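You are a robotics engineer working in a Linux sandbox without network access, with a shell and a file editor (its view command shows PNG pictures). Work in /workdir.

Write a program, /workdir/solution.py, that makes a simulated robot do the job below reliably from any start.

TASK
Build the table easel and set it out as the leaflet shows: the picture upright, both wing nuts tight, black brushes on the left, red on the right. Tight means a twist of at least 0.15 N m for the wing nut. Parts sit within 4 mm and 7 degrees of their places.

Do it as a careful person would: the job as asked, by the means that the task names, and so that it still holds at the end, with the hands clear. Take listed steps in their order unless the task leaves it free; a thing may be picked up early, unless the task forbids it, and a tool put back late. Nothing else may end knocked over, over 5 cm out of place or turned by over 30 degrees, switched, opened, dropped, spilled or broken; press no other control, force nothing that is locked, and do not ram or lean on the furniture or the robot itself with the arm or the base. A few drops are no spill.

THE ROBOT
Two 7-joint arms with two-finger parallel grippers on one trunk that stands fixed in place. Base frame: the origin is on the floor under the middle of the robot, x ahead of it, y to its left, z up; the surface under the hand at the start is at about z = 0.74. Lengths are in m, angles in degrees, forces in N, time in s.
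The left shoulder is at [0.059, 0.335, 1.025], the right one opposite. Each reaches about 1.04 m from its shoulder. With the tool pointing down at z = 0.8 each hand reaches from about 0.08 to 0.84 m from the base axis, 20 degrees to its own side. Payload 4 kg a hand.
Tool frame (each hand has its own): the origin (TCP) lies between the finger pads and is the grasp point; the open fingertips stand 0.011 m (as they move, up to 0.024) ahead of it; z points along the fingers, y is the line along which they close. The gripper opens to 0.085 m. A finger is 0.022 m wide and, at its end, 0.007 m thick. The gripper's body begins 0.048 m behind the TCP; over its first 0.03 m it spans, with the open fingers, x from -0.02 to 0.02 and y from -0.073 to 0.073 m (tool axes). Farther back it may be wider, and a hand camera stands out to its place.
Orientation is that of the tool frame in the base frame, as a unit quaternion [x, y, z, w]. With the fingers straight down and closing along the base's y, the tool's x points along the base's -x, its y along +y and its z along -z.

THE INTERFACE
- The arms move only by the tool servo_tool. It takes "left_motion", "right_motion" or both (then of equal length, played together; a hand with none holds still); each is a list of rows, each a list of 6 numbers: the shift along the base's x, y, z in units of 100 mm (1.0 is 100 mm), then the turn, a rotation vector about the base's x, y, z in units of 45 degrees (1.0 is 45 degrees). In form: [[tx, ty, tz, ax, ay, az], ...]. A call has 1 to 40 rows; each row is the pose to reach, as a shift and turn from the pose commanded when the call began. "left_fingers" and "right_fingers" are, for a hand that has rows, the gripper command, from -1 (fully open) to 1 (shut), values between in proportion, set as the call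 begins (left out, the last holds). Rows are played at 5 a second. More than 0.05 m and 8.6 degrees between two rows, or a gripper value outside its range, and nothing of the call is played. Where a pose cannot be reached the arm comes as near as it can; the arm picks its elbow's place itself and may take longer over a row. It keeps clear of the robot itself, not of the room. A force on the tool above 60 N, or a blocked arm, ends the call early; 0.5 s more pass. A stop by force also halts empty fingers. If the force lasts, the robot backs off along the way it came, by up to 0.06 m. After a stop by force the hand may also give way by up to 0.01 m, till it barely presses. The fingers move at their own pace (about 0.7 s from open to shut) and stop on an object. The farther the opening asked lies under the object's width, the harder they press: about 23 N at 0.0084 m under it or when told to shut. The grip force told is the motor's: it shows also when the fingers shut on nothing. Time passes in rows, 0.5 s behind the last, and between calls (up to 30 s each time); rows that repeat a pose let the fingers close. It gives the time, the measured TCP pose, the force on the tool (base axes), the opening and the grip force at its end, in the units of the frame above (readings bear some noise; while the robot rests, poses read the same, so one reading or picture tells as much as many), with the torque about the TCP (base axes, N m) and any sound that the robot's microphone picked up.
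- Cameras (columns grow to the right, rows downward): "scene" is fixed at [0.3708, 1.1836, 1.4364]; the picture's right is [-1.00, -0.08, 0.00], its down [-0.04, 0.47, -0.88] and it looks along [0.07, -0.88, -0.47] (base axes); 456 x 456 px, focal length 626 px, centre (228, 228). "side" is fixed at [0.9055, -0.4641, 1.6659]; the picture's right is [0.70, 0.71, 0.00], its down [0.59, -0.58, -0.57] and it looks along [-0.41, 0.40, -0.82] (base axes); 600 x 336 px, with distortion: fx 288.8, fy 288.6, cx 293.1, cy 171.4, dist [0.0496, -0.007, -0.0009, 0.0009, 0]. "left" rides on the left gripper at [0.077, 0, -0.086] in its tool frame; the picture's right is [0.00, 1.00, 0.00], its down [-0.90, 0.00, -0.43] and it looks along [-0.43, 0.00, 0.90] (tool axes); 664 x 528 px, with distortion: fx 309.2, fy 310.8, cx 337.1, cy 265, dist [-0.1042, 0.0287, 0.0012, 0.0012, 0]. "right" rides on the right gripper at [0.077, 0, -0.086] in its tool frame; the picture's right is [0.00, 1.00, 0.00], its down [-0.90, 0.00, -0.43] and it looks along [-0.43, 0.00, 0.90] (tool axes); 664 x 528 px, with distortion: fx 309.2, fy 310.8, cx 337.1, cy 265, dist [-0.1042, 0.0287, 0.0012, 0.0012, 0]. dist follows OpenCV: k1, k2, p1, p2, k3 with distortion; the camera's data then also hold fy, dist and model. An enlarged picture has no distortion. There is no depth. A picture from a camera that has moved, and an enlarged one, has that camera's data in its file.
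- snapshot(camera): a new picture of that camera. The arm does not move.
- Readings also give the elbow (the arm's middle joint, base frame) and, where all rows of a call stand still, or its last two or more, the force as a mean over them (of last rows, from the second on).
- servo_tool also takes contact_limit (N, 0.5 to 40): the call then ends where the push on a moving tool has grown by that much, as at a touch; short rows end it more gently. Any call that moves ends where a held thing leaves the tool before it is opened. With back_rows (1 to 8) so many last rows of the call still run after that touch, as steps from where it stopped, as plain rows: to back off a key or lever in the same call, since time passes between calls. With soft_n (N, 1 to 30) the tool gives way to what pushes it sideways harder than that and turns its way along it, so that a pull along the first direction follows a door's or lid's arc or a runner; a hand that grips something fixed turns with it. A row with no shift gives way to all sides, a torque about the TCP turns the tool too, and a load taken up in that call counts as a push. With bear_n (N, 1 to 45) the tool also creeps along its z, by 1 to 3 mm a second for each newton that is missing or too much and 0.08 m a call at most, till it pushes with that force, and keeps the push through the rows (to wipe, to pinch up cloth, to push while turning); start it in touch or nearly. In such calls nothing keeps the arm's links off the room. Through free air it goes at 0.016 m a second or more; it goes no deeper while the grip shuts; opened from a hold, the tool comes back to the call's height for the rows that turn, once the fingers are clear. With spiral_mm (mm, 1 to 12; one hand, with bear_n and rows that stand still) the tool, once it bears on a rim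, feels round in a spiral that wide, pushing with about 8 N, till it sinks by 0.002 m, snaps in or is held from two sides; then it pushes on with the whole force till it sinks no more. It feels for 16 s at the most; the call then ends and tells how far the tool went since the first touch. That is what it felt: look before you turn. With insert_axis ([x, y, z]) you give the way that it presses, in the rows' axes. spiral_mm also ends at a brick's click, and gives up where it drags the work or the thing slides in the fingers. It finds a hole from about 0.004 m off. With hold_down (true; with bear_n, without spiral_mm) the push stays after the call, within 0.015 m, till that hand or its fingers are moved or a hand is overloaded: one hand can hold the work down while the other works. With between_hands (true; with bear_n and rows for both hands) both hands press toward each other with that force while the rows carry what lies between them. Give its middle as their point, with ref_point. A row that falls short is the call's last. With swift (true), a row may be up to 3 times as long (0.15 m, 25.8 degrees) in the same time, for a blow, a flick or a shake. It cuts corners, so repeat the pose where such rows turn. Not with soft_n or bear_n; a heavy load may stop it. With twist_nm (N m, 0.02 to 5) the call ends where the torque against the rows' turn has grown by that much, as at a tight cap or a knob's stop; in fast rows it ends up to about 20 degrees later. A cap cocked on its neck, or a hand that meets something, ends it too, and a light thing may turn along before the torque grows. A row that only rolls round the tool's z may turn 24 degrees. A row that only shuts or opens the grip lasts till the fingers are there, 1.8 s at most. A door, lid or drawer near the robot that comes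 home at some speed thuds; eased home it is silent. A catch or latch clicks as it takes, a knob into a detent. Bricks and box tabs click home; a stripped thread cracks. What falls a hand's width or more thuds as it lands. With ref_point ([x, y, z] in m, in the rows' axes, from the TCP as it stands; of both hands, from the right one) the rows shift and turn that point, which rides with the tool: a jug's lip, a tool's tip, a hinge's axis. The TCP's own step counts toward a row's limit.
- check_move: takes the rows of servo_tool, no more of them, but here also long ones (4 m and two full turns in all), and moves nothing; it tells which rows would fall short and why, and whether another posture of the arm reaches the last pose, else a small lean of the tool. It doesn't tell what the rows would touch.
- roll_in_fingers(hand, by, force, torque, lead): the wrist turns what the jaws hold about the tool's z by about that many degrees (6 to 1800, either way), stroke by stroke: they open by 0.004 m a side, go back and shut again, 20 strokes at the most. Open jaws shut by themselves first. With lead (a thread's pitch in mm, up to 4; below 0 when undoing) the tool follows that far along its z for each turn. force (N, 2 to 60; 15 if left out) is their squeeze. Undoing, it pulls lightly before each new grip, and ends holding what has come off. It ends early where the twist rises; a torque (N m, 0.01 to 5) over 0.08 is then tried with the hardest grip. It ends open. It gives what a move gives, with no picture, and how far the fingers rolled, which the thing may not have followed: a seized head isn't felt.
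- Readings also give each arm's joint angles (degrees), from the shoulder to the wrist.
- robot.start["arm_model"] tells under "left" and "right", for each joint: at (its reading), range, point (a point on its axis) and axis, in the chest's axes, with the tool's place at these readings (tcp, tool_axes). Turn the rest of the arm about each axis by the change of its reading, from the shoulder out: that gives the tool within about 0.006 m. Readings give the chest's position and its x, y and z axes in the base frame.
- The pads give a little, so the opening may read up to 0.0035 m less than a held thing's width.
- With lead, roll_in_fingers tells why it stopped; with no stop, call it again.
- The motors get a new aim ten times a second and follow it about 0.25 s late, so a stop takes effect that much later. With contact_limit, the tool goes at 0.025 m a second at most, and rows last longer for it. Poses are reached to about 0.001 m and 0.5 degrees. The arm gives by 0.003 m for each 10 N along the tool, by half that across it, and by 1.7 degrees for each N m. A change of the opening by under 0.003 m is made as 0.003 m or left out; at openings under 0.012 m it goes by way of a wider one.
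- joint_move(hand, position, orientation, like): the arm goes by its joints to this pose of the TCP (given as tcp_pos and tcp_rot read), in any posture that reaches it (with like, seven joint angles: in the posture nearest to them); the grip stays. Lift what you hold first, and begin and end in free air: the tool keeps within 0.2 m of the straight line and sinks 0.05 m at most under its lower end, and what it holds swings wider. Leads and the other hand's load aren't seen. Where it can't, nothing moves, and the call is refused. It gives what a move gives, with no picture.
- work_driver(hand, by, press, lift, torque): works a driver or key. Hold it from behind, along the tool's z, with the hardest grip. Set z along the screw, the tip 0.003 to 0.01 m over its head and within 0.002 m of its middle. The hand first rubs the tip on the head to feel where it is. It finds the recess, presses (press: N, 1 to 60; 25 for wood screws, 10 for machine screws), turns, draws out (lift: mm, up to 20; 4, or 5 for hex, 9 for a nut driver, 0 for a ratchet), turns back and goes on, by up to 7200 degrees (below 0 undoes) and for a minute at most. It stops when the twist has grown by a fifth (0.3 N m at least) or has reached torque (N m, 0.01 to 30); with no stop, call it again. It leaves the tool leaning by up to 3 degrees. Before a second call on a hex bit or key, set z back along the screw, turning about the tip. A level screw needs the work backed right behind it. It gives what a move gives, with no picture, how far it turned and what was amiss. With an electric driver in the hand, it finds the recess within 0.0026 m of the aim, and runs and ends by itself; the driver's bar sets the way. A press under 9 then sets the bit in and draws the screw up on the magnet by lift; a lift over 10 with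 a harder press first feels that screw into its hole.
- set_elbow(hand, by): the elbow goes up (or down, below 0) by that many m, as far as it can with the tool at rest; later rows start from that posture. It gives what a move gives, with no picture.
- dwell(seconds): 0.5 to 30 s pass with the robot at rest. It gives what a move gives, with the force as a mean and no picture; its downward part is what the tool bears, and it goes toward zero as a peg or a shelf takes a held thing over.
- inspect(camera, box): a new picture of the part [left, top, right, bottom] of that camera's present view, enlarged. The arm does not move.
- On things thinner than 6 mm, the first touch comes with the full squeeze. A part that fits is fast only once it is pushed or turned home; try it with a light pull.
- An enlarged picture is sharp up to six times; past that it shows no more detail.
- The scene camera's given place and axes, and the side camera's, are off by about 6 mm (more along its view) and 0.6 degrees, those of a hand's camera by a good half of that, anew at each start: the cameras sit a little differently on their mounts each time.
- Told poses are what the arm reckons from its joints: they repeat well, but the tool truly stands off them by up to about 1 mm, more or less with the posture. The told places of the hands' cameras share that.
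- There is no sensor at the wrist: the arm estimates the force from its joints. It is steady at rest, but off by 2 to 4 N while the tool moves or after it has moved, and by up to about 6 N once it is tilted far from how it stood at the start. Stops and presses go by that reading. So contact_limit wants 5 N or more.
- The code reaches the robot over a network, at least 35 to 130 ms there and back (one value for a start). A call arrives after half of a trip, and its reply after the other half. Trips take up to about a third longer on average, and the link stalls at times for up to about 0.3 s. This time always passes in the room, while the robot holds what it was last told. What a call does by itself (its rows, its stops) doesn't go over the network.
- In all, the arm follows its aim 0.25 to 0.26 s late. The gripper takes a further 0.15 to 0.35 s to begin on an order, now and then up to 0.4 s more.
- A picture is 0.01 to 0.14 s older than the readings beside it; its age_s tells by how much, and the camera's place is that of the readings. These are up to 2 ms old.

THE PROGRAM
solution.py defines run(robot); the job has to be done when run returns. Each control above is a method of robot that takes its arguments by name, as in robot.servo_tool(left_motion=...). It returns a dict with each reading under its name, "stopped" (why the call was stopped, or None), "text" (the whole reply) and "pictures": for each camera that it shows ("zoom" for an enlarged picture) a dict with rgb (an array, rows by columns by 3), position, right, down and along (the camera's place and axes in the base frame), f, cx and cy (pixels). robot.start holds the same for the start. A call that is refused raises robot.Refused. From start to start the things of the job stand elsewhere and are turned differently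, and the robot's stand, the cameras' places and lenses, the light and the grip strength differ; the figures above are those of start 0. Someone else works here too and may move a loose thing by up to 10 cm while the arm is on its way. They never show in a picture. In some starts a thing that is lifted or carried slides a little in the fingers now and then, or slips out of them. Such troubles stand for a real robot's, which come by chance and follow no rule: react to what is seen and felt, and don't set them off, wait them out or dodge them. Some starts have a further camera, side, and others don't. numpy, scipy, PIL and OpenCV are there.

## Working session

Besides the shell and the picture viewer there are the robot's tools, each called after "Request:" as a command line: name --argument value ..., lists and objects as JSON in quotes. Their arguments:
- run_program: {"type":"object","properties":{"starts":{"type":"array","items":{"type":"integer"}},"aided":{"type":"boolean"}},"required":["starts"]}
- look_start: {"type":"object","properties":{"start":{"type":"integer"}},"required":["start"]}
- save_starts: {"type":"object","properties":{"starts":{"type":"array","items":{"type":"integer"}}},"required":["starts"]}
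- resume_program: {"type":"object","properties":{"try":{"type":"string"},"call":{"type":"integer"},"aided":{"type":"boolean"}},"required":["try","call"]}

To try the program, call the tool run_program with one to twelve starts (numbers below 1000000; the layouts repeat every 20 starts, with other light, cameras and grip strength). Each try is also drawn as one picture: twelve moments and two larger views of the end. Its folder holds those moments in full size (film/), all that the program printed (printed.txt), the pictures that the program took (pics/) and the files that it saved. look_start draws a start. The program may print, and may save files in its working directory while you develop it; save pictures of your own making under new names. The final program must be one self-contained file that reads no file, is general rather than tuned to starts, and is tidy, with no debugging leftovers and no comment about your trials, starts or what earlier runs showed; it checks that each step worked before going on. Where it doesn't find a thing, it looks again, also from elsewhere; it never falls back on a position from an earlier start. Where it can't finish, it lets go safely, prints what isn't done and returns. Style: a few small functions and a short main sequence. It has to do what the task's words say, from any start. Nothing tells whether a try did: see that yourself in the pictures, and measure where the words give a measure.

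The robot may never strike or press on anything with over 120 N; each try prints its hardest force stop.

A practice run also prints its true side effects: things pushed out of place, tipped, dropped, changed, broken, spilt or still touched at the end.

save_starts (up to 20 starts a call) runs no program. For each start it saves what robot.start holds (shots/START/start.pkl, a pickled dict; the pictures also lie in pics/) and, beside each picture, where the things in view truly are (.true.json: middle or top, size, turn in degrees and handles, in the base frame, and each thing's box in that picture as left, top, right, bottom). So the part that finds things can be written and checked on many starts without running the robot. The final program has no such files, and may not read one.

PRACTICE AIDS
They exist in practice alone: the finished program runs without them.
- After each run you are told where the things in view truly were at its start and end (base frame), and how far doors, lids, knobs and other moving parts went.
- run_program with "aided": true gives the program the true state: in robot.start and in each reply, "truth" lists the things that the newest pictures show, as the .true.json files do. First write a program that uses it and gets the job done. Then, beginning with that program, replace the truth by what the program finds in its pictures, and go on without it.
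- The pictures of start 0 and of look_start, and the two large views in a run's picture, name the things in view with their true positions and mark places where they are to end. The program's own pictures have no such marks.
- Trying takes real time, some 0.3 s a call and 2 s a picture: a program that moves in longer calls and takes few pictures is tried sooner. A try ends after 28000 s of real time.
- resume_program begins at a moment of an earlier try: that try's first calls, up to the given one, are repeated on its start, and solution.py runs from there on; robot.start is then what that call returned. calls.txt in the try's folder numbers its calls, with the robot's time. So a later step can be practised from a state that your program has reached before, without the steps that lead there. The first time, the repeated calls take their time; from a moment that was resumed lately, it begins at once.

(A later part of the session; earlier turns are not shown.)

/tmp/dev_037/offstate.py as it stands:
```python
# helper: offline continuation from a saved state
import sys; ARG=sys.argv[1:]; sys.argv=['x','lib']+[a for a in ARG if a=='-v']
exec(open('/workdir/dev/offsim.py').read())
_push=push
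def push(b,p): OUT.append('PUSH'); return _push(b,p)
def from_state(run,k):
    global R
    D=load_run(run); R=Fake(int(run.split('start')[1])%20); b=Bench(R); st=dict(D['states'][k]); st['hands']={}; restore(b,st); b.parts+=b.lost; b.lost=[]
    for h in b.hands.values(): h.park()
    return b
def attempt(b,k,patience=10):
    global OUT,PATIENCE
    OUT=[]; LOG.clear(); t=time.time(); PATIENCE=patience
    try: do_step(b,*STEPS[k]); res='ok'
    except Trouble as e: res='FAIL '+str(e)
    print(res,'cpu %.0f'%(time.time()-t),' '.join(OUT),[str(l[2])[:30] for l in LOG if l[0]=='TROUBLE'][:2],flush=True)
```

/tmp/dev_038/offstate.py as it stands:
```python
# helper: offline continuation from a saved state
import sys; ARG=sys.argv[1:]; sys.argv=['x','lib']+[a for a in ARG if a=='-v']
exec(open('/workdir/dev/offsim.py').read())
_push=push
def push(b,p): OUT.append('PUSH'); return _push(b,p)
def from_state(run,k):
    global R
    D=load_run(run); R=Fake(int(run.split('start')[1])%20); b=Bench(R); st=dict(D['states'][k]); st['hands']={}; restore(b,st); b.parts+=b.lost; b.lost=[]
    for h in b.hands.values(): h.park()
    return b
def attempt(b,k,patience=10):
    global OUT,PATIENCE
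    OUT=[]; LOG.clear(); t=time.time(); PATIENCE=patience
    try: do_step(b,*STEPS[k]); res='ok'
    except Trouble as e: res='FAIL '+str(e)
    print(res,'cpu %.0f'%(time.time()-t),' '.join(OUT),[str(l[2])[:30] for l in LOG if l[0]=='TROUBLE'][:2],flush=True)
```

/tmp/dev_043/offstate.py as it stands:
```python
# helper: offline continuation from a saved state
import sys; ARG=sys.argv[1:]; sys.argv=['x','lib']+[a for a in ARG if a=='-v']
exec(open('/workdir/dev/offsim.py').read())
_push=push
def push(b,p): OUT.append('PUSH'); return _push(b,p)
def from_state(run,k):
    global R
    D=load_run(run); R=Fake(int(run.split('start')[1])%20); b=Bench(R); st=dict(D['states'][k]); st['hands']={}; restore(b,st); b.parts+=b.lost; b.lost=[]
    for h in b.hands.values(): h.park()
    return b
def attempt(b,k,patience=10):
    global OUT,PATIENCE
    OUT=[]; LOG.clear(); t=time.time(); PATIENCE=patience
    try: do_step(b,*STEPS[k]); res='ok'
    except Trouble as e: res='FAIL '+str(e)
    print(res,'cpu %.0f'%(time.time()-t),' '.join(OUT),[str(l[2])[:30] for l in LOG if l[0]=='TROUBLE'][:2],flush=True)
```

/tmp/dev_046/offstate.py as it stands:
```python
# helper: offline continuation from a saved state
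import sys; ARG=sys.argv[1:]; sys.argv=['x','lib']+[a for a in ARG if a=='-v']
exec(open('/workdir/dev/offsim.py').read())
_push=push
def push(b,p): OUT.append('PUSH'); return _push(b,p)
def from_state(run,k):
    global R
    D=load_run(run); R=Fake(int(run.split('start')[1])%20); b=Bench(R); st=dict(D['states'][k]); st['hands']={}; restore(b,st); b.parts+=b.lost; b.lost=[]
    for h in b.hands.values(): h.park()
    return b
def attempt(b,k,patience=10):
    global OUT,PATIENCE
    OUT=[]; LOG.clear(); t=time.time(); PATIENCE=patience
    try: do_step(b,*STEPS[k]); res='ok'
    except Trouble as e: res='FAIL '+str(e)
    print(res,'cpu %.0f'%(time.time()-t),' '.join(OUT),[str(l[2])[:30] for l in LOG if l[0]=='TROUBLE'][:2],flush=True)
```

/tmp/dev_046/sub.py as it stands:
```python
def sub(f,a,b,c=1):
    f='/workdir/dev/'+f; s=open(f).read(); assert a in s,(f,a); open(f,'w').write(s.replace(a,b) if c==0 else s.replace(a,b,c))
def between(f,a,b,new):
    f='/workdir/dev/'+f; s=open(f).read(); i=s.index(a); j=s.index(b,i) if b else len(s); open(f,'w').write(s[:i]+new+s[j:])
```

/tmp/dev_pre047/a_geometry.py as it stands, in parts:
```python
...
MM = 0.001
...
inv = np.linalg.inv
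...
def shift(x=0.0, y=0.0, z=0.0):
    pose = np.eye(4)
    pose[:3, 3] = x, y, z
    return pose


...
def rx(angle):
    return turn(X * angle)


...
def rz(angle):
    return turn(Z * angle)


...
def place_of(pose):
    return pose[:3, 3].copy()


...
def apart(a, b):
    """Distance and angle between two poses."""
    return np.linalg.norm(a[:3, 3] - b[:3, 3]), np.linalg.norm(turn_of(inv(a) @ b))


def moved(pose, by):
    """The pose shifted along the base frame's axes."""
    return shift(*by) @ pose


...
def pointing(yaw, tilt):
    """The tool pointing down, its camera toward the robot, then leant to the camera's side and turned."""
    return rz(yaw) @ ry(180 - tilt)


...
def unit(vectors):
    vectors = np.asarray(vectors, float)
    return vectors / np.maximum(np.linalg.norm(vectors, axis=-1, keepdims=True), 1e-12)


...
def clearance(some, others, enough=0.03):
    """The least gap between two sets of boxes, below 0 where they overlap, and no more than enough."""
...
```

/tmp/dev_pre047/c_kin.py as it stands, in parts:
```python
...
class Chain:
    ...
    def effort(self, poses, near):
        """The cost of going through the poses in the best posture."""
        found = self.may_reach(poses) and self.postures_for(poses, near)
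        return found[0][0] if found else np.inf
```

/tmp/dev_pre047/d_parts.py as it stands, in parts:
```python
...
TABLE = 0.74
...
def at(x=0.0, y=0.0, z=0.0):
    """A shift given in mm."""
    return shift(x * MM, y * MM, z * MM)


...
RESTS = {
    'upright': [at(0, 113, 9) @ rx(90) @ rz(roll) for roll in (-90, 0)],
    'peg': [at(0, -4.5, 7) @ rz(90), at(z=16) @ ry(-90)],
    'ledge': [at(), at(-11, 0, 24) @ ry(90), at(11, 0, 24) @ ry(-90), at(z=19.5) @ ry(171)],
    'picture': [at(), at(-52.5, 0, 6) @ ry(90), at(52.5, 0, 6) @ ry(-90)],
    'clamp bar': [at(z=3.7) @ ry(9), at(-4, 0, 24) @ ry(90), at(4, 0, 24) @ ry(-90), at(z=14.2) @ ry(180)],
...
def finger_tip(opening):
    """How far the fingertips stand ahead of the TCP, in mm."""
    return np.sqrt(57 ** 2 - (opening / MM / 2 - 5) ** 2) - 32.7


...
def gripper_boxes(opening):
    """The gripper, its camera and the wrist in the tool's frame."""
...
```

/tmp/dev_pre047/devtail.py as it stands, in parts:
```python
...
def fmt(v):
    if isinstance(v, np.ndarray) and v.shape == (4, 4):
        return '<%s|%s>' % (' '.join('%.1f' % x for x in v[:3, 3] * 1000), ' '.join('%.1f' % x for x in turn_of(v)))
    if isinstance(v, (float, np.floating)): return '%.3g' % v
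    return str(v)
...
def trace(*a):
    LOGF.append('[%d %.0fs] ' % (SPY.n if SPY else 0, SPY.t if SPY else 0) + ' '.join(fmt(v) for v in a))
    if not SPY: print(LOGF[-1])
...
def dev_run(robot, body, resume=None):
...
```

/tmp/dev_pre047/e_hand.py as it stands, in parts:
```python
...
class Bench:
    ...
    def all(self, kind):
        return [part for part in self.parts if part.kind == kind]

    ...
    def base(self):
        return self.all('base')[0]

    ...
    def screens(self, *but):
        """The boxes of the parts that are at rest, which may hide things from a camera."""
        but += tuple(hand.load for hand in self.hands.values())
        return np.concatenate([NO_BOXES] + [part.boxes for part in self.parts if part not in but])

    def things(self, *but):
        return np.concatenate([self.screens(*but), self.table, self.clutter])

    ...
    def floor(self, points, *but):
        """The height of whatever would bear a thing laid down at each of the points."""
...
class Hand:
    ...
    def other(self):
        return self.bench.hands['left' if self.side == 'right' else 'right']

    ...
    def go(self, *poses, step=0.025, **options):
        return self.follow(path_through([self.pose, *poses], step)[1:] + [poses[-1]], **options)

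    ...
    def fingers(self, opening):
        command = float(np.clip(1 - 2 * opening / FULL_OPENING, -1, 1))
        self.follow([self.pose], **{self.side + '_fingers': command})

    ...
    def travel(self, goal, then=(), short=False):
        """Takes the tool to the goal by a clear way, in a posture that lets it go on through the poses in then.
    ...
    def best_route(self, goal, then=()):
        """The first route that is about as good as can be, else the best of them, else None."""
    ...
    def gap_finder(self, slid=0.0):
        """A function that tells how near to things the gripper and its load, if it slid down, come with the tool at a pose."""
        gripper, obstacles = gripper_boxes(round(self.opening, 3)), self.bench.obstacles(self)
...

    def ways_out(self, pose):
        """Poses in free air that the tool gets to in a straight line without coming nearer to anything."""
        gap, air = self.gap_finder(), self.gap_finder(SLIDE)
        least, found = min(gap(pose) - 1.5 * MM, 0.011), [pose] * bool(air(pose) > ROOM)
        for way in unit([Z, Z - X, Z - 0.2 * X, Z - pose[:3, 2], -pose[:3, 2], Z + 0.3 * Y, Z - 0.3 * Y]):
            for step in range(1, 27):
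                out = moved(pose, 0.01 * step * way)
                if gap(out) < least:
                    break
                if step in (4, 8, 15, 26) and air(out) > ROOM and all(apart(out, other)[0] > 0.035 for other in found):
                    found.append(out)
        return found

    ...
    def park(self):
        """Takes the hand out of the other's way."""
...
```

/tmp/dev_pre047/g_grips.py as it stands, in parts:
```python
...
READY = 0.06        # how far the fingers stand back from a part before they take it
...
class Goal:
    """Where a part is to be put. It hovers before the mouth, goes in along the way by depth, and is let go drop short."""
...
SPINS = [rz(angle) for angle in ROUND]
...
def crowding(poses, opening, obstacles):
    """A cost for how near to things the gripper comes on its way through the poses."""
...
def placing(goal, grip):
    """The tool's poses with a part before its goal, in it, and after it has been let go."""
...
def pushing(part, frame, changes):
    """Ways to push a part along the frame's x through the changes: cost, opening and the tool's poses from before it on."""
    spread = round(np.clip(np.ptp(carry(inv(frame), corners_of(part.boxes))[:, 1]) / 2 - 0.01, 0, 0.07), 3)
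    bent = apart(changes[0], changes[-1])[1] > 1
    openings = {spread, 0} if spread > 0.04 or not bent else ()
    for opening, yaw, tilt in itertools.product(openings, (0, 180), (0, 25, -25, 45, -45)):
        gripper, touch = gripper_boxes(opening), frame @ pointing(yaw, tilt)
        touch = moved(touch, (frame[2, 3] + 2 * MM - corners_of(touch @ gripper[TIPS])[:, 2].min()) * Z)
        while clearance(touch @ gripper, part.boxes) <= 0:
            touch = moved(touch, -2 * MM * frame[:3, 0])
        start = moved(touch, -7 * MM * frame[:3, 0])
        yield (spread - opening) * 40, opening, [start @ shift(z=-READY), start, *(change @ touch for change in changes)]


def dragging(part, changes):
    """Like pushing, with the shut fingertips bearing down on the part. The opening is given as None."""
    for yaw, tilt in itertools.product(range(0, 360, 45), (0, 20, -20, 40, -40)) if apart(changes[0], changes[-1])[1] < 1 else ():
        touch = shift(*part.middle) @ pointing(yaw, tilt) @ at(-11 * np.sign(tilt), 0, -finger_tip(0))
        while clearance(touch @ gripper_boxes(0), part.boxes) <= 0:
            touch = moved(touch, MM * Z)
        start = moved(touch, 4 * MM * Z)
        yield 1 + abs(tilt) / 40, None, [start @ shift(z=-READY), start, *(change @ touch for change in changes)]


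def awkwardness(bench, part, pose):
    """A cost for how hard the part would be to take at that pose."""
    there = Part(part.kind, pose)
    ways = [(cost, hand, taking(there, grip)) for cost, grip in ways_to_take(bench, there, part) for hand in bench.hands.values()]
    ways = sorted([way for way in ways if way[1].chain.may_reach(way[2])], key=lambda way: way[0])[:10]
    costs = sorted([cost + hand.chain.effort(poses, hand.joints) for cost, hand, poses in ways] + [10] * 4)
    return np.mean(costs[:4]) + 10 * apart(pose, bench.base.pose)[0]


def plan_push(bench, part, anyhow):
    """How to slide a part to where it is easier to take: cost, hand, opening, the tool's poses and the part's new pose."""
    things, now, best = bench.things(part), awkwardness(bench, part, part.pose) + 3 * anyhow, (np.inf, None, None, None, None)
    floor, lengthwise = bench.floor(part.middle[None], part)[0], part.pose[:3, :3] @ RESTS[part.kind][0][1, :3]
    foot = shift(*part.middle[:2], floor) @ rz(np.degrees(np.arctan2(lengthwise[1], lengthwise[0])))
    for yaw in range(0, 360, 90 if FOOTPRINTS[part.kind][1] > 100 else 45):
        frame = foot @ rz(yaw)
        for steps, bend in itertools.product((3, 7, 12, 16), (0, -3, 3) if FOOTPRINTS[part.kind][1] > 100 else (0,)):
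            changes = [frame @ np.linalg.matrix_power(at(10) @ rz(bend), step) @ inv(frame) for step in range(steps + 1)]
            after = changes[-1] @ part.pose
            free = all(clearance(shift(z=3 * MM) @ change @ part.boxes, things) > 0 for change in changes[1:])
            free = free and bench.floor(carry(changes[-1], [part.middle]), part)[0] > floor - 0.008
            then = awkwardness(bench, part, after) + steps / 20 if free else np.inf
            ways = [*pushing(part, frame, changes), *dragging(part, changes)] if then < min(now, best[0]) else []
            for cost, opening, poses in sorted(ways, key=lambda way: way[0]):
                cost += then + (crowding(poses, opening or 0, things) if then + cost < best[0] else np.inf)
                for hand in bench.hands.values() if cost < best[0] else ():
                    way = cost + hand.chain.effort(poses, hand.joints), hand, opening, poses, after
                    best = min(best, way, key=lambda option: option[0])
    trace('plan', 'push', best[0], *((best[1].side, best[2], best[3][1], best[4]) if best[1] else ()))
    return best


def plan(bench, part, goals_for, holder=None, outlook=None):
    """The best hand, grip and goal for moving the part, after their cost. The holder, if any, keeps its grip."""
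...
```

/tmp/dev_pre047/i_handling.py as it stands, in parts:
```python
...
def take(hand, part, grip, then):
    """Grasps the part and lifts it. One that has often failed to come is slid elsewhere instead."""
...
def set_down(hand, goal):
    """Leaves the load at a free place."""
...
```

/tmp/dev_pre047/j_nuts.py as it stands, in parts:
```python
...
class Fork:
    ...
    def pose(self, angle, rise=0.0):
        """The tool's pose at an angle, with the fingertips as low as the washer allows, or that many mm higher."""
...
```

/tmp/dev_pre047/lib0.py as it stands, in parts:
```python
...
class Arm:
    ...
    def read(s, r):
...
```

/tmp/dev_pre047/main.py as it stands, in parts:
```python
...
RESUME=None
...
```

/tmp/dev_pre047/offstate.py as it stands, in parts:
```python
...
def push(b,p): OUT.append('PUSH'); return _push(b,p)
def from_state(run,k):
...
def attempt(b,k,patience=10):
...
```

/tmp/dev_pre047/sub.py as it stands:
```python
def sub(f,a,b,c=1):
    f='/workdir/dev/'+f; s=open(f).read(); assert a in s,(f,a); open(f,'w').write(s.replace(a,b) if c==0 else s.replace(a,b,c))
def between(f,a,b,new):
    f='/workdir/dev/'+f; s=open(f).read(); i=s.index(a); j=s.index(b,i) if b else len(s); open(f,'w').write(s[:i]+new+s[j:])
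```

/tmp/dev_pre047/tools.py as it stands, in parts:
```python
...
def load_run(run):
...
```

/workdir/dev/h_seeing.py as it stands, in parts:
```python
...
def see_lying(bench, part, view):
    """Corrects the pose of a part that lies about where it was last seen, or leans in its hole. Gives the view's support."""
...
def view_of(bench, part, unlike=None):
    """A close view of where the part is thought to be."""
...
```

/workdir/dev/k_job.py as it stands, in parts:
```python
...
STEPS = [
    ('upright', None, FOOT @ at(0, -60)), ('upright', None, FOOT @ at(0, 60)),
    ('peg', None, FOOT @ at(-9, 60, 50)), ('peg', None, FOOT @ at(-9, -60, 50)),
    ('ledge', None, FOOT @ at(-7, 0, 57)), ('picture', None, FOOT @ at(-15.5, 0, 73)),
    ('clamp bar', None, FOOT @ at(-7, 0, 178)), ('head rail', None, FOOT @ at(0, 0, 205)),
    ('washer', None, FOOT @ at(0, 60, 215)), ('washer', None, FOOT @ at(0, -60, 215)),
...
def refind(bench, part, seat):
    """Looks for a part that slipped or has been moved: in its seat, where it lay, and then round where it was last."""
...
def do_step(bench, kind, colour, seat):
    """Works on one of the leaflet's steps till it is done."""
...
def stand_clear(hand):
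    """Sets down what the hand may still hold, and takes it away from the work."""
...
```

```bash
cd /workdir; cat > /tmp/e4.py <<'EOF'
exec(open('/workdir/dev/sub.py').read())
between('g_grips.py','def dragging(','def awkwardness(','''def dragging(part, changes):
    """Like pushing, with the lowest edge of the shut fingertips bearing down on the part. The opening is given as None."""
    leans = [(40, 0), (-40, 0), *itertools.product((0, 20, -20), (0, 15, -15))]
    for yaw, (tilt, roll) in itertools.product(range(0, 360, 45), leans) if apart(changes[0], changes[-1])[1] < 1 else ():
        edge = at(11 * np.sign(tilt), 7 * np.sign(roll), finger_tip(0))
        touch = shift(*part.middle) @ pointing(yaw, tilt) @ rx(roll) @ inv(edge)
        while clearance(touch @ gripper_boxes(0), part.boxes) <= 0:
            touch = moved(touch, MM * Z)
        start = moved(touch, 4 * MM * Z)
        yield 1 + (abs(tilt) + abs(roll)) / 40, None, [start @ shift(z=-READY), start, *(change @ touch for change in changes)]


''')
sub('g_grips.py',"openings = {spread, 0} if spread > 0.04 or not bent else ()","openings = {spread, 0} if (spread > 0.04 or not bent) and part.kind != 'washer' else ()")
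sub('g_grips.py',"itertools.product((3, 7, 12, 16),","itertools.product((3, 5, 8, 12, 16),")
EOF
python3 /tmp/e4.py; cat > /tmp/w3.py <<'EOF'
exec(open('/workdir/dev/offstate.py').read())
D=load_run('043_start142'); ks=[int(l[1:].split()[0]) for l in open(D['dir']+'/log.txt') if 'done washer' in l]
b=from_state('043_start142',ks[0]); w=[p for p in b.all('washer') if p.seat is None][0]
w.pose=w.lay=shift(*(place_of(b.base.pose)[:2]+(0.127,-0.103)),TABLE)
print(awkwardness(b,w,w.pose),[round(awkwardness(b,w,moved(w.pose,-d*Y)),1) for d in (.02,.03,.04,.05,.06,.07)])
attempt(b,9)
print([list(map(fmt,l)) for l in LOG if l[0]=='plan'][:4])
EOF
time python3 /tmp/w3.py
```

```text
11.635175880970685 [np.float64(11.8), np.float64(10.9), np.float64(9.5), np.float64(12.0), np.float64(12.1), np.float64(12.1)]
FAIL there is no clear way for the arm cpu 130 PUSH PUSH PUSH PUSH PUSH PUSH PUSH PUSH PUSH PUSH ['there is no clear way for the ', 'there is no clear way for the ']
[['plan', 'washer', 'inf', '0'], ['plan', 'washer', 'inf', '0'], ['plan', 'washer', 'inf', '0'], ['plan', 'washer', 'inf', '0']]
real	2m11.510s
user	2m11.649s
sys	0m0.036s
```

```bash
cd /workdir; python3 - <<'EOF'
L=[l.split() for l in open('runs/046_start162/calls.txt')]
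idx=[i for i,l in enumerate(L) if len(l)>3 and l[3] in('inspect','snapshot')]
import glob,json,numpy as np
fs=sorted(glob.glob('runs/046_start162/pics/*.png'),key=lambda f:int(f.split('/')[-1].split('_')[0]))
fs=[f for f in fs if not f.split('/')[-1].startswith('000')]
d=[i for i,l in enumerate(L) if len(l)>3 and l[3]=='dwell']; print(len(L),d)
for i in d[-1:]:
    for k in range(i-32,i+12):
        print(*L[k][:4],fs[idx.index(k)].split('/')[-1] if k in idx else '',end=' | ')
EOF
grep -h "tip \|TROUBLE washer" runs/043_start1*/log.txt | cut -c1-80 | awk '{print $3,$4,$5}' | tr '\n' ';' | cut -c1-1500
```

```text
700 [596]
565 913.7 s servo_tool  | 566 914.9 s servo_tool  | 567 915.9 s servo_tool  | 568 916.8 s servo_tool  | 569 917.8 s servo_tool  | 570 921.4 s servo_tool  | 571 922.5 s servo_tool  | 572 923.7 s servo_tool  | 573 925.3 s servo_tool  | 574 925.3 s snapshot 626_right.png | 575 928.1 s servo_tool  | 576 933.1 s servo_tool  | 577 933.2 s inspect 629_zoom.png | 578 935.6 s servo_tool  | 579 937.8 s servo_tool  | 580 939.1 s servo_tool  | 581 940.7 s servo_tool  | 582 940.8 s inspect 635_zoom.png | 583 945.9 s servo_tool  | 584 946.0 s inspect 637_zoom.png | 585 946.1 s snapshot 638_right.png | 586 947.9 s servo_tool  | 587 948.9 s servo_tool  | 588 949.0 s snapshot 641_right.png | 589 950.4 s servo_tool  | 590 950.4 s inspect 643_zoom.png | 591 950.5 s inspect 644_zoom.png | 592 952.8 s servo_tool  | 593 953.8 s servo_tool  | 594 955.1 s servo_tool  | 595 958.7 s servo_tool  | 596 959.6 s servo_tool  | 597 961.7 s dwell  | 598 962.9 s servo_tool  | 599 964.4 s servo_tool  | 600 966.0 s servo_tool  | 601 967.6 s servo_tool  | 602 969.6 s servo_tool  | 603 971.8 s servo_tool  | 604 973.4 s servo_tool  | 605 991.0 s servo_tool  | 606 992.7 s servo_tool  | 607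 994.5 s servo_tool  | 608 996.7 s servo_tool  | tip -1.92 ;tip -0.678 ;tip 0.0207 ;tip -0.0332 ;tip -0.837 ;tip -0.433 ;tip -0.681 ;tip -0.377 ;tip -0.45 ;tip 1.69 ;tip -0.0915 ;tip -0.35 ;tip -0.251 ;tip -1.11 ;tip -1.63 ;tip 0.0476 ;tip -1.39 ;tip -0.548 ;tip -0.542 ;tip -1.35 ;tip 0.0485 ;tip -1.75 ;tip 0.466 ;tip 0.599 ;tip -0.211 ;tip 0.226 ;tip -1.8 ;tip 0.105 ;tip -0.4 ;tip -0.328 ;tip -2.37 ;tip -0.516 ;tip -1.14 ;tip -0.442 ;tip -0.395 ;tip -0.74 ;tip -0.843 ;tip -2.05 ;tip -0.0662 ;tip -0.824 ;tip -0.373 ;tip -1.19 ;tip 0.223 ;tip -0.0163 ;tip -1.04 ;tip 0.339 ;tip -1.04 ;tip 0.357 ;tip -0.176 ;
```

```bash
cd /workdir; for f in runs/03[0-9]_start*/log.txt runs/04*_start*/log.txt; do grep -H -B2 "TROUBLE washer\|TROUBLE nut the nut is not\|TROUBLE nut the nut has turned" $f 2>/dev/null | grep -B2 "TROUBLE washer" | cut -c6-150 | sed 's/_start/ /;s/.log.txt//' ; done | head -70; python3 dev/pics.py 046_start162 4 400 635 670 1
```

```text
038 131-[572 911s]   group upright 9 inf <0.1 0.0 0.0|0.0 -0.0 -0.0> 0.761
038 131-[572 911s] seated2 washer <0.4 -0.5 0.5|-0.1 0.5 0.0> 0.412
038 131:[572 911s] TROUBLE washer the washer is not where it was

038 131-[1066 1708s] recognise washer <614.5 -603.1 738.7|-2.6 -3.1 0.0> [0.29 0.21] [1. 1.] -1.9
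038 131-[1066 1708s] recognise washer <614.5 -603.1 738.7|-4.9 -0.0 90.0> [0.31 0.21] [1. 1.] -1.95
038 131:[1066 1708s] TROUBLE washer the washer was not found

038 131-[1253 2004s]   creep 6.02 stop [-0.2 -0.1  0.1]
038 131-[1253 2004s] feed 11 <-0.1 -0.3 11.0|0.1 0.2 -0.2>
038 131:[1255 2006s] TROUBLE washer the washer did not enter its seat

038 131-[1517 2472s] plan washer 4.94 10 right <33.9 -0.0 7.3|-0.0 -134.0 0.0> <0.0 0.0 0.0|-0.0 -0.0 -180.0>
038 131-[1520 2479s]   group washer 1 inf <0.6 -0.9 -0.2|0.0 0.0 1.1> 0.25
038 131:[1520 2479s] TROUBLE washer the washer is not where it was

038 131-[2007 3276s] recognise washer <592.4 433.9 739.6|25.6 63.3 -125.8> [0.54 0.27] [1. 1.] -7.28
038 131-[2007 3276s] recognise washer <594.2 430.5 734.2|35.0 -25.4 42.2> [0.48 0.31] [1. 1.] -11.4
038 131:[2007 3276s] TROUBLE washer the washer was not found

038 131-[2600 4246s] recognise washer <799.9 -340.0 736.4|-13.0 29.8 -42.6> [0.75 0.6 ] [1. 1.] -8.06
038 131-[2600 4246s] recognise washer <797.2 -339.6 733.3|44.1 17.2 129.0> [0.65 0.6 ] [1. 1.] -11.9
038 131:[2600 4246s] TROUBLE washer the washer was not found
038 138-[490 812s]   creep 0.14 None [ 0.7 -0.5  0.8]
038 138-[491 813s] gripped 0 18 [-1.3 -0.2  7.9]
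038 138:[492 815s] TROUBLE washer the washer is not where it was

038 138-[539 888s] held washer <0.0 -0.4 0.1|0.0 -0.0 0.0> 0.955
038 138-[541 892s]   * joint_move heard: thud / stopped (right hand): the held thing left the tool; the commanded pose is now the me
038 138:[542 894s] TROUBLE washer the washer is not where it was

038 138-[573 947s] floor 4 [ 0.38 -0.18 -1.86] [-2.5  0.4  5. ]
038 138-[575 949s] gripped 0 18 [-0.7 -0.1  4.4]
038 138:[576 950s] TROUBLE washer the washer is not where it was

038 138-[587 971s] floor 4 [ 0.29 -0.31 -1.94] [-2.6 -0.1  5.4]
038 138-[589 974s] gripped 0 18 [-0.6  1.1  4.2]
038 138:[590 975s] TROUBLE washer the washer is not where it was
039 131-[1003 1599s] recognise washer <708.8 -648.5 736.1|-0.5 -1.1 120.0> [0.31 0.25] [1. 1.] -3.99
039 131-[1003 1599s] recognise washer <708.8 -648.5 736.1|1.4 0.3 -150.0> [0.31 0.25] [1. 1.] -3.98
039 131:[1003 1599s] TROUBLE washer the washer was not found

039 131-[1615 2614s] recognise washer <795.6 -346.9 739.9|-45.9 -37.2 -154.8> [0.56 0.58] [1. 1.] -5.55
039 131-[1615 2614s] recognise washer <794.8 -346.8 740.7|-21.0 37.0 14.9> [0.6  0.52] [1. 1.] -4.58
039 131:[1615 2614s] TROUBLE washer the washer was not found

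039 131-[1815 2966s] plan washer inf 0
039 131-[1815 2966s] plan push inf
039 131:[1815 2966s] TROUBLE washer the washer is not where it was

039 131-[1995 3255s] plan washer inf 0
039 131-[1995 3255s] plan push inf
039 131:[1995 3255s] TROUBLE washer the washer is not where it was

039 131-[2464 3993s] recognise washer <639.6 432.1 739.5|20.8 -49.0 131.8> [0.5  0.46] [1. 1.] -6.16
039 131-[2464 3993s] recognise washer <636.2 432.2 739.7|33.8 43.1 -125.7> [0.54 0.37] [1. 1.] -5.95
039 131:[2464 3993s] TROUBLE washer the washer was not found
8
```

View /tmp/a.png

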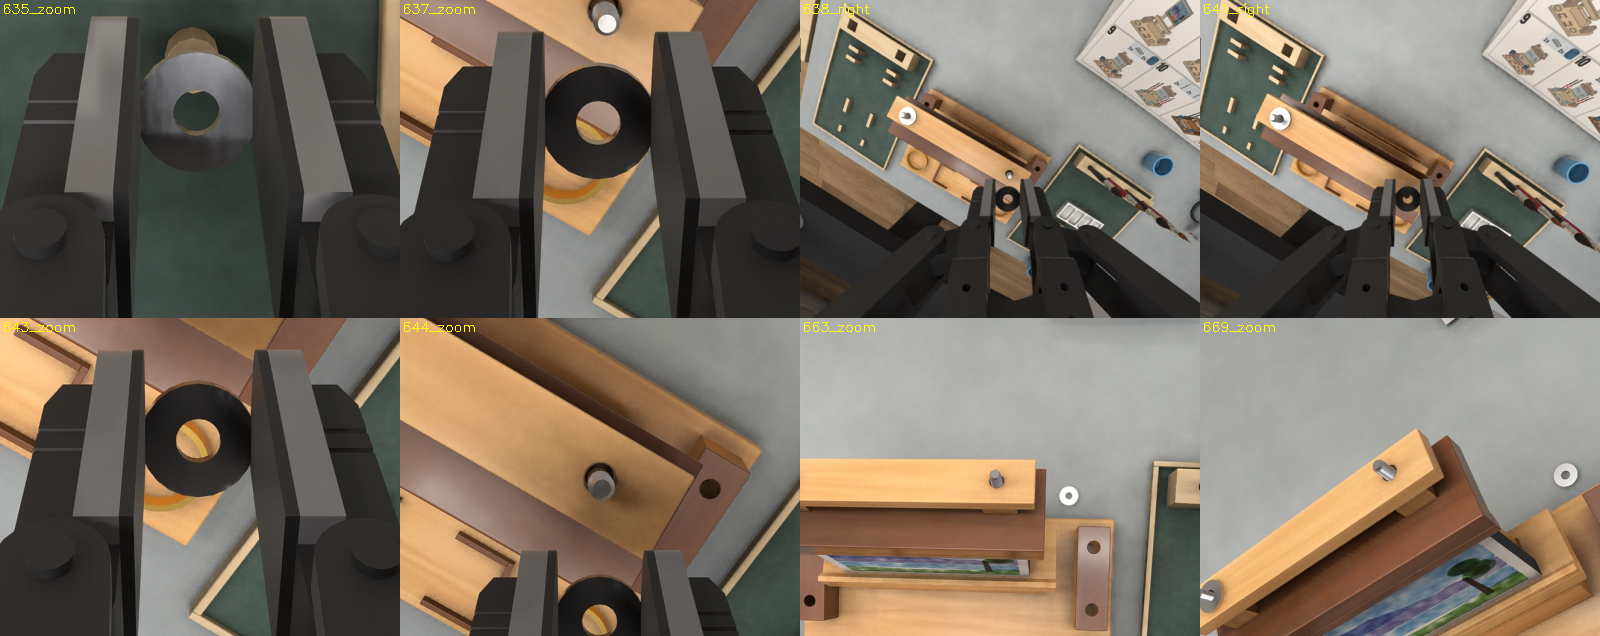

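```bash
cd /workdir; cat > /tmp/w4.py <<'EOF'
exec(open('/workdir/dev/offstate.py').read())
D=load_run('043_start142'); ks=[int(l[1:].split()[0]) for l in open(D['dir']+'/log.txt') if 'done washer' in l]
b=from_state('043_start142',ks[0]); w=[p for p in b.all('washer') if p.seat is None][0]
w.pose=w.lay=shift(*(place_of(b.base.pose)[:2]+(0.127,-0.103)),TABLE)
h=b.hands['right']; h.fingers(0); things=b.things(w)
changes=[shift(y=-.01*k) for k in range(5)]
for cost,op,poses in dragging(w,changes):
    c=crowding(poses,0,things)
    if np.isfinite(c):
        e=h.chain.effort(poses,h.joints)
        if np.isfinite(e):
            outs=h.ways_out(poses[0])
            print('%.1f %.1f %.1f'%(cost,c,e),poses[1][:3,2].round(2),poses[1][:3,0].round(2),'gap %.0f'%(h.gap_finder()(poses[0])*1000),[(place_of(o)-place_of(poses[0])).round(2).tolist() for o in outs],bool(h.best_route(poses[0],poses[1:])))
print('map')
for x in np.arange(.66,.80,.02):
    print('%.2f'%x,*['%5.1f'%(awkwardness(b,w,shift(x,y,TABLE))-10*apart(shift(x,y,TABLE),b.base.pose)[0]) if b.floor(np.array([[x,y,0]]),w)[0]<TABLE+.001 else '    -' for y in np.arange(-.20,-.30,-.01)],flush=True)
EOF
time python3 /tmp/w4.py
```

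```text
map
0.66     -     -     -     -     -  10.0  10.0  10.0     -     -
0.68  10.0  10.0  10.0  10.0     -  10.0  10.0  10.0     -     -
0.70  10.0  10.0  10.0   8.9   7.6  10.0  10.0  10.0     -     -
0.72   9.5   8.3   7.0   6.1   6.6  10.0  10.0  10.0     -     -
0.74   6.3   6.0   5.8   5.8   6.0   6.4   7.7  10.0  10.0  10.0
0.76   6.3   6.5   6.3   6.2   6.2   6.1   6.5   7.5   7.8   9.5
0.78  10.0  10.0  10.0   9.3   8.9   8.2   7.7   7.5   7.4   7.7
0.80   6.4   6.3   6.4   6.3   5.9   5.9   6.2   6.2   6.2   6.0
real	0m13.299s
user	0m13.440s
sys	0m0.044s
```

```bash
cd /workdir; cat > /tmp/w4.py <<'EOF'
exec(open('/workdir/dev/offstate.py').read())
D=load_run('043_start142'); ks=[int(l[1:].split()[0]) for l in open(D['dir']+'/log.txt') if 'done washer' in l]
b=from_state('043_start142',ks[0]); w=[p for p in b.all('washer') if p.seat is None][0]
w.pose=w.lay=shift(*(place_of(b.base.pose)[:2]+(0.127,-0.103)),TABLE)
h=b.hands['right']; h.fingers(0); things=b.things(w)
r=plan_push(b,w,False); print(r[0],r[1].side,fmt(r[3][1]),fmt(r[4]))
for d in ((.03,0),(.021,-.021),(0,-.03)):
  changes=[shift(*(np.array(d)*k/3)) for k in range(4)]; print(d)
  for cost,op,poses in dragging(w,changes):
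    c=crowding(poses,0,things)
    if np.isfinite(c):
        e=h.chain.effort(poses,h.joints)
        if np.isfinite(e):
            outs=h.ways_out(poses[0])
            print('%.1f %.1f %.1f'%(cost,c,e),poses[1][:3,2].round(2),poses[1][:3,0].round(2),'gap %.0f'%(h.gap_finder()(poses[0])*1000),[(place_of(o)-place_of(poses[0])).round(2).tolist() for o in outs],bool(h.best_route(poses[0],poses[1:])))
EOF
time python3 /tmp/w4.py
```

```text
12.848893829882979 right <698.5 -198.0 772.1|-165.0 0.0 0.0> <748.5 -198.5 740.0|0.0 0.0 0.0>
(0.03, 0)
1.4 0.6 3.8 [ 0.    0.26 -0.97] [-1.  0. -0.] gap 19 [[0.0, 0.0, 0.0]] False
1.4 0.5 2.4 [-0.    0.26 -0.97] [ 1. -0. -0.] gap 19 [[0.0, 0.0, 0.0]] False
(0.021, -0.021)
1.4 0.6 3.3 [ 0.    0.26 -0.97] [-1.  0. -0.] gap 19 [[0.0, 0.0, 0.0]] False
1.4 0.6 2.3 [-0.    0.26 -0.97] [ 1. -0. -0.] gap 19 [[0.0, 0.0, 0.0]] False
(0, -0.03)
real	0m13.723s
user	0m13.870s
sys	0m0.052s
```

```bash
cd /workdir; cat > /tmp/w5.py <<'EOF'
exec(open('/tmp/w4.py').read().split('r=plan_push')[0])
changes=[shift(x=.01*k) for k in range(4)]
P=[p for c,o,p in dragging(w,changes) if np.allclose(p[1][:3,2],(0,.26,-.97),atol=.01) and p[1][0,0]>.9][0]
named={('%s%d'%(p.kind[:4],i)):p.boxes for i,p in enumerate(b.parts)}; named['clutter']=b.clutter; named['table']=b.table
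print(h.opening)
for s in (-6,0,1,2,4,6,8,10,15,20,26):
    T=P[0]@shift(z=-.01*s); print(s,{k:round(g*1000) for k,B in named.items() if len(B) and (g:=clearance(T@gripper_boxes(0),B,.03))<.03}, h.chain.effort([T],h.joints))
print([(place_of(o)-place_of(P[0])).round(2).tolist() for o in h.ways_out(P[0])])
EOF
python3 /tmp/w5.py;  grep -n "def clearance" -A28 dev/a_geometry.py
```

```text
0.0
-6 {'base0': 10, 'upri3': 24, 'ledg4': 19, 'clam5': 19, 'peg8': 30, 'wash11': 5, 'brus13': 30, 'pict21': 27, 'table': 7} 2.1811226504237142
0 {'base0': 19, 'upri3': 20, 'ledg4': 24, 'clam5': 26, 'brus13': 24} 1.965659482444137
1 {'base0': 23, 'upri3': 18, 'clam5': 20, 'brus13': 22} 1.9398889931944505
2 {'upri3': 16, 'clam5': 12, 'brus13': 19} 1.917337886394742
4 {'upri3': 18, 'clam5': 2, 'head6': 24, 'brus13': 14} 1.8770371113710187
6 {'upri3': 23, 'clam5': 11, 'head6': 13, 'brus13': 15, 'pict21': 30} 1.8450138796107696
8 {'clam5': 24, 'head6': 18, 'brus13': 28} 1.8202328632515967
10 {} 1.8026069589576055
15 {} 1.7997494056756125
20 {} 2.04626940187419
26 {} 6.512880692075978
[[0.0, 0.0, 0.0]]
233:def clearance(some, others, enough=0.03):
234-    """The least gap between two sets of boxes, below 0 where they overlap, and no more than enough."""
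235-    reach = [np.abs(boxes[:, :3, :3]).sum(axis=2) for boxes in (some, others)]
236-    between = others[None, :, :3, 3] - some[:, None, :3, 3]
237-    i, j = np.nonzero((np.abs(between) < reach[0][:, None] + reach[1][None] + enough).all(axis=2))
238-    a, b = some[i, :3, :3].transpose(0, 2, 1), others[j, :3, :3].transpose(0, 2, 1)
239-    axes = unit(np.concatenate([a, b, np.cross(a[:, :, None], b[:, None]).reshape(-1, 9, 3) + 1e-11], axis=1))
240-    widths = np.abs(axes @ np.concatenate([a, b], axis=1).transpose(0, 2, 1)).sum(axis=2)
241-    return (np.abs(np.einsum('nkj,nj->nk', axes, between[i, j])) - widths).max(axis=1).min(initial=enough)
242-
243-
244-def distance_to(boxes, points):
245-    """How far each point lies from the nearest of the boxes."""
246-    nearest = np.full(len(points), np.inf)
247-    for box in boxes:
248-        half = np.linalg.norm(box[:3, :3], axis=0)
249-        outside = np.maximum(np.abs((points - box[:3, 3]) @ (box[:3, :3] / half)) - half, 0)
250-        nearest = np.minimum(nearest, np.linalg.norm(outside, axis=1))
251-    return nearest
```

```bash
cd /workdir; cat > /tmp/e5.py <<'EOF'
exec(open('/workdir/dev/sub.py').read())
sub('e_hand.py','''        for way in unit([Z, Z - X, Z - 0.2 * X, Z - pose[:3, 2], -pose[:3, 2], Z + 0.3 * Y, Z - 0.3 * Y]):
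            for step in range(1, 27):
''','''        usual = [Z, Z - X, Z - 0.2 * X, Z - pose[:3, 2], -pose[:3, 2], Z + 0.3 * Y, Z - 0.3 * Y]
        slanting = [aside * rz(yaw)[:3, 0] - pose[:3, 2] for aside in (0.2, 0.45) for yaw in range(0, 360, 45)]
        for index, way in enumerate(unit(usual + slanting)):
            for step in range(1, 27) if index < len(usual) or len(found) < 3 else ():
''')
EOF
python3 /tmp/e5.py; time python3 /tmp/w3.py
```

```text
11.635175880970685 [np.float64(11.8), np.float64(10.9), np.float64(9.5), np.float64(12.0), np.float64(12.1), np.float64(12.1)]
ok cpu 12 PUSH was r4.2 ['the washer is not where it was']
[['plan', 'washer', 'inf', '0'], ['plan', 'washer', 'inf', '0'], ['plan', 'washer', 'inf', '0'], ['plan', 'washer', 'inf', '0']]
real	0m13.214s
user	0m13.363s
sys	0m0.048s
```

```bash
cd /workdir; cat dev/main.py dev/build.sh dev/final.sh; sed -n 1,82p dev/devtail.py | cut -c1-200
```

```text
def body(bench):
    try:
        if not bench.parts:
            find_kit(bench); checkpoint(bench,'survey'); bring_within_reach(bench); checkpoint(bench,'near')
        for step in STEPS[:UPTO]:
            do_step(bench, *step)
        UPTO or look_over(bench); print('all done'); trace('ALL DONE')
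    except Trouble as trouble:
        print('Stopped:', trouble, [kind for kind, _, seat in STEPS if not is_done(bench, seat)][:1]); trace('STOPPED', trouble)
    for hand in bench.hands.values():
        stand_clear(hand)
def run(robot): dev_run(robot, body, RESUME)
RESUME=None
UPTO=None
#!/bin/bash
# dev build: sources + tracing harness + the given main
cd /workdir; cat dev/[a-z]_*.py dev/devtail.py ${1:-dev/main.py} > solution.py; python3 -c "import ast;ast.parse(open('solution.py').read())"; python3 -m pyflakes solution.py 2>/dev/null | grep -v "imported but\|redefinition" | head
#!/bin/bash
# final.sh out : the program without the tracing lines
cat /workdir/dev/[a-z]_*.py | grep -Ev '^\s*(trace|checkpoint)\(' > ${1:-/tmp/final.py}


import pickle, time, re, sys
np.set_printoptions(precision=2, suppress=True, linewidth=200)
def fmt(v):
    if isinstance(v, np.ndarray) and v.shape == (4, 4):
        return '<%s|%s>' % (' '.join('%.1f' % x for x in v[:3, 3] * 1000), ' '.join('%.1f' % x for x in turn_of(v)))
    if isinstance(v, (float, np.floating)): return '%.3g' % v
    return str(v)
class Spy:
    def __init__(self, robot):
        self.r = robot; self.n = 0; self.t = robot.start.get('time', 0); self.views = []
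        self.start = robot.start; self.Refused = robot.Refused; self.last = robot.start
    def odd(self, name, text):
        text = text.replace('the force on the tool changed by as much as was asked', 'TOUCH').replace("; the commanded pose now lies on the row's line, as far along as the tool got", '')
        trace('  *', name, text[:400])
    def __getattr__(self, name):
        def call(**kw):
            r = getattr(self.r, name)(**kw); self.n += 1; self.t = r.get('time', self.t)
            if 'time' in r: self.last = r
            if self.n > 2700 or time.time() - T0 > 9000: raise RuntimeError('dev guard')
            odd = [l for l in r.get('text', '').split('\n') if l.strip() and not re.match(r'(time|left_|right_|chest|head pan|picture|Picture|\w+ joints allow)', l.strip())]
            if odd and name not in ('snapshot', 'inspect'): self.odd(name, ' / '.join(odd))
            return r
        return call
SPY = None
T0 = time.time()
LOGF = []
STIFF = []
def trace(*a):
    LOGF.append('[%d %.0fs] ' % (SPY.n if SPY else 0, SPY.t if SPY else 0) + ' '.join(fmt(v) for v in a))
    if not SPY: print(LOGF[-1])
SLIM = {}
def slim(a):
    if a.ndim not in SLIM or abs(len(SLIM[a.ndim]) - len(a)) > 0.05 * len(a): SLIM[a.ndim] = np.float16(a) if a.ndim == 1 else np.float32(a)
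    return SLIM[a.ndim]
def state_of(bench, full=False):
    return dict(lost=[{k: v for k, v in vars(p).items() if k != 'shape'} for p in bench.lost], parts=[{k: v for k, v in vars(p).items() if k != 'shape'} for p in bench.parts], clutter=bench.clutter, s
                hands={s: dict(mount=h.mount.copy(), bias=h.bias, pose=h.pose, hold=h.hold, taken=h.taken, width=h.width, opening=h.opening, joints=h.joints,
                               load=bench.parts.index(h.load) if h.load else None) for s, h in bench.hands.items()})
def restore(bench, st):
    bench.parts = []
    for d in st['parts']:
        p = Part(d['kind'], d['pose']); vars(p).update(d); bench.parts.append(p); p.pose = p.pose.copy(); p.pose[:3, :3] = Rotation.from_matrix(p.pose[:3, :3]).as_matrix()
    bench.clutter = st['clutter']; bench.lost = []
    for d in st.get('lost', []):
        p = Part(d['kind'], d['pose']); vars(p).update(d); bench.lost.append(p)
    for p, d in zip(bench.parts, st['parts']):
        if 'fast' not in d: p.fast = p.seat is not None
    if st.get('strays') is not None: bench.strays = st['strays'].astype(float); bench.gaps = st['gaps'] if 'gaps' in st else bench.distances(bench.strays)
    for s, d in st['hands'].items():
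        h = bench.hands[s]; h.mount[:] = d['mount']; h.bias, h.pose, h.hold = d['bias'], d['pose'], d['hold']
        h.taken = d.get('taken'); h.width = d.get('width', 0)
        h.load = bench.parts[d['load']] if d['load'] is not None else None
STATES = {}
LOOKS = []
_look = Hand.look
def look(self, *a, **k):
    v = _look(self, *a, **k)
    LOOKS.append(dict(n=SPY.n, side=self.side, screens=v.screens, state=state_of(self.bench)))
    return v
Hand.look = look
def checkpoint(bench, name):
    STATES[SPY.n] = state_of(bench, True); trace('=== checkpoint', name)
def dev_run(robot, body, resume=None):
    global SPY
    SPY = Spy(robot)
    if resume:
        old = pickle.load(open('/workdir/runs/%s/dev.pkl' % resume[0], 'rb'))
        SPY.start = {**old['start'], **{k: v for k, v in robot.start.items() if k != 'pictures'}}
        SPY.start['pictures'] = old['start']['pictures']; SPY.start['arm_model'] = old['start']['arm_model']; SPY.n = resume[1]
        STATES.update({k: v for k, v in old['states'].items() if k <= resume[1]})
    t0 = time.time()
    try:
        bench = Bench(SPY)
        if resume: restore(bench, old['states'][resume[-1]]); STATES[resume[1]] = old['states'][resume[-1]]
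        body(bench)
    except Exception:
        import traceback; e = traceback.format_exc(); trace('EXC', ' < '.join(re.findall(r'line (\d+, in \w+)', e)[::-1][:6]), e.strip().split('\n')[-1]); print(LOGF[-1][-300:])
    trace('real', time.time() - t0, 'cpu', time.process_time()); print(LOGF[-1])
    open('log.txt', 'w').write('\n'.join(LOGF) + '\n')
    pickle.dump(dict(start=SPY.start, states=STATES, looks=LOOKS, stiff=STIFF), open('dev.pkl', 'wb'))
```

```bash
cd /workdir; grep -n "done washer" runs/043_start142/log.txt; cat > dev/main_t.py <<'EOF'
def body(bench):
    global plan_push
    try:
        w=[p for p in bench.all('washer') if p.seat is None][0]; hand=bench.hands['right']
        spot=shift(*(place_of(bench.base.pose)[:2]+(0.169,-0.103)),TABLE)
        _,hand,grip,goal=plan(bench,w,lambda grip:[Goal(spot@s@at(z=2),turned=spot@s) for s in SPINS])
        take(hand,w,grip,placing(goal,grip)); set_down(hand,goal)
        see_lying(bench,w,view_of(bench,w)); w.lay=w.pose; trace('lies',w.pose); print('lies',fmt(w.pose))
        way=place_of(bench.base.pose)[:2]+(0.127,-0.103)-place_of(w.pose)[:2]
        changes=[shift(*(way*k/4)) for k in range(5)]
        opts=[(c+crowding(p,0,bench.things(w))+hand.chain.effort(p,hand.joints),p) for c,o,p in dragging(w,changes) if np.isfinite(crowding(p,0,bench.things(w)))]
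        c,p=min(opts,key=lambda o:o[0]); trace('forced',c,p[1]); real=plan_push
        plan_push=lambda *a:(c,hand,None,p,changes[-1]@w.pose)
        try: push(bench,w)
        except Lost: pass
        plan_push=real; w.failed=[]
        bench.parts.remove(w); refind(bench,w,None); trace('lies',w.pose); print('dragged to',fmt(w.pose))
        do_step(bench,*STEPS[9]); print('washer done')
        tray=bench.all('small tray')[0]; hand=bench.hands['right']; hand.other.park(); hand.fingers(0)
        P=lambda x,z:tray.pose@at(x,-50,z)@pointing(0,0)@at(z=-finger_tip(0))
        hand.travel(P(-180,60),[P(-180,3)]); hand.go(P(-180,3),step=.008); hand.go(P(-142,3),step=.004); hand.go(P(-160,3),P(-160,80),step=.01)
        for k in (12,15,17): do_step(bench,*STEPS[k]); print('done',STEPS[k][:2])
    except Trouble as trouble:
        print('Stopped:', trouble); trace('STOPPED', trouble)
    for hand in bench.hands.values():
        stand_clear(hand)
def run(robot): dev_run(robot, body, RESUME)
EOF
K=$(grep "done washer" runs/043_start142/log.txt | head -1 | sed 's/\[\([0-9]*\).*/\1/'); echo "RESUME=('043_start142',$K)" >> dev/main_t.py; echo $K; bash dev/build.sh dev/main_t.py
cat > /tmp/sweep.py <<'EOF'
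import sys; WHAT=sys.argv[1:]; sys.argv=['x']
exec(open('/workdir/dev/offstate.py').read())
run,kind=WHAT[:2]; D=load_run(run); ks=[int(l[1:].split()[0]) for l in open(D['dir']+'/log.txt') if 'done washer' in l]
rng=np.random.default_rng(int(WHAT[2]))
for t in range(int(WHAT[3])):
    b=from_state(run,ks[kind=='nut']); w=[p for p in b.all(kind) if p.seat is None][0]
    for o in b.all(kind):
        if o is not w and o.seat is None: o.colour='other'
    b.parts.remove(w); k=9 if kind=='washer' else 11
    while True:
        q=place_of(b.base.pose@STEPS[k][2])+rng.normal(0,.06,3); P=shift(q[0],q[1],b.floor(q[None])[0])@rz(rng.uniform(0,360))@RESTS[kind][rng.integers(min(5,len(RESTS[kind])))]
        if clearance(moved(P,.002*Z)@w.shape.boxes,b.screens())>0: break
    w.pose=w.lay=P; b.parts.append(w); print((place_of(inv(b.base.pose)@P)*1000).round(),end=' '); attempt(b,k,6)
EOF
(python3 /tmp/sweep.py 043_start142 washer 1 14 > /tmp/sw1.txt 2>&1 &) ; (python3 /tmp/sweep.py 043_start145 washer 2 14 > /tmp/sw2.txt 2>&1 &)
```

```text
427:[602 967s] === checkpoint done washer
468:[640 1024s] === checkpoint done washer
602
```

Request:
resume_program --try "043_start142" --call 602

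```text
start 142: the program ran to its end; ended at 1012 s after 24 calls; force stops 0; side effects: none; picture: runs/047_start142/film.png
truly, at the start (base frame, m): easel base middle [0.61, -0.091, 0.77], turned -89.0 degrees; easel upright middle [0.695, 0.259, 0.859], turned -91.0 degrees; ledge peg middle [0.534, -0.315, 0.761], turned -90.0 degrees; steel washer middle [0.53, -0.415, 0.756], turned -90.0 degrees; blue water pot middle [0.794, -0.44, 0.761], turned 78.0 degrees; easel upright middle [0.693, 0.139, 0.859], turned -91.0 degrees; ledge peg middle [0.534, -0.365, 0.761], turned -90.0 degrees; steel washer middle [0.53, -0.465, 0.756], turned -90.0 degrees; blue water pot middle [0.412, -0.382, 0.761], turned -49.0 degrees; easel ledge middle [0.586, 0.2, 0.757], turned -91.0 degrees; painted landscape block middle [0.641, 0.2, 0.798], turned -91.0 degrees; easel clamp bar middle [0.521, 0.201, 0.758], turned -91.0 degrees; easel head rail middle [0.458, 0.202, 0.758], turned -91.0 degrees; four well china palette middle [0.591, -0.39, 0.754], turned -90.0 degrees; black mop paintbrush middle [0.708, -0.315, 0.83], turned -90.0 degrees; black mop paintbrush middle [0.708, -0.415, 0.83], turned -90.0 degrees
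truly, at the end (base frame, m): easel base middle [0.572, -0.094, 0.77], turned -88.0 degrees; easel upright middle [0.649, -0.151, 0.875], turned -88.0 degrees; ledge peg middle [0.632, -0.152, 0.815], turned -93.0 degrees; steel washer middle [0.666, -0.03, 0.976], turned 8.0 degrees; blue water pot middle [0.794, -0.44, 0.761], turned 78.0 degrees; easel upright middle [0.644, -0.031, 0.875], turned -88.0 degrees; ledge peg middle [0.627, -0.032, 0.815], turned -96.0 degrees; steel washer middle [0.49, -0.435, 0.747], turned -90.0 degrees; blue water pot middle [0.412, -0.382, 0.761], turned -49.0 degrees; easel ledge middle [0.631, -0.091, 0.833], turned -88.0 degrees; painted landscape block middle [0.635, -0.092, 0.891], turned -88.0 degrees; easel clamp bar middle [0.655, -0.09, 0.944], turned -87.0 degrees; easel head rail middle [0.668, -0.09, 0.97], turned -88.0 degrees; four well china palette middle [0.591, -0.39, 0.754], turned -90.0 degrees; black mop paintbrush middle [0.708, -0.315, 0.83], turned -90.0 degrees; black mop paintbrush middle [0.708, -0.415, 0.83], turned -90.0 degrees
Stopped: there is no clear way for the arm
[626 1012s] real 44.5 cpu 6.92
```

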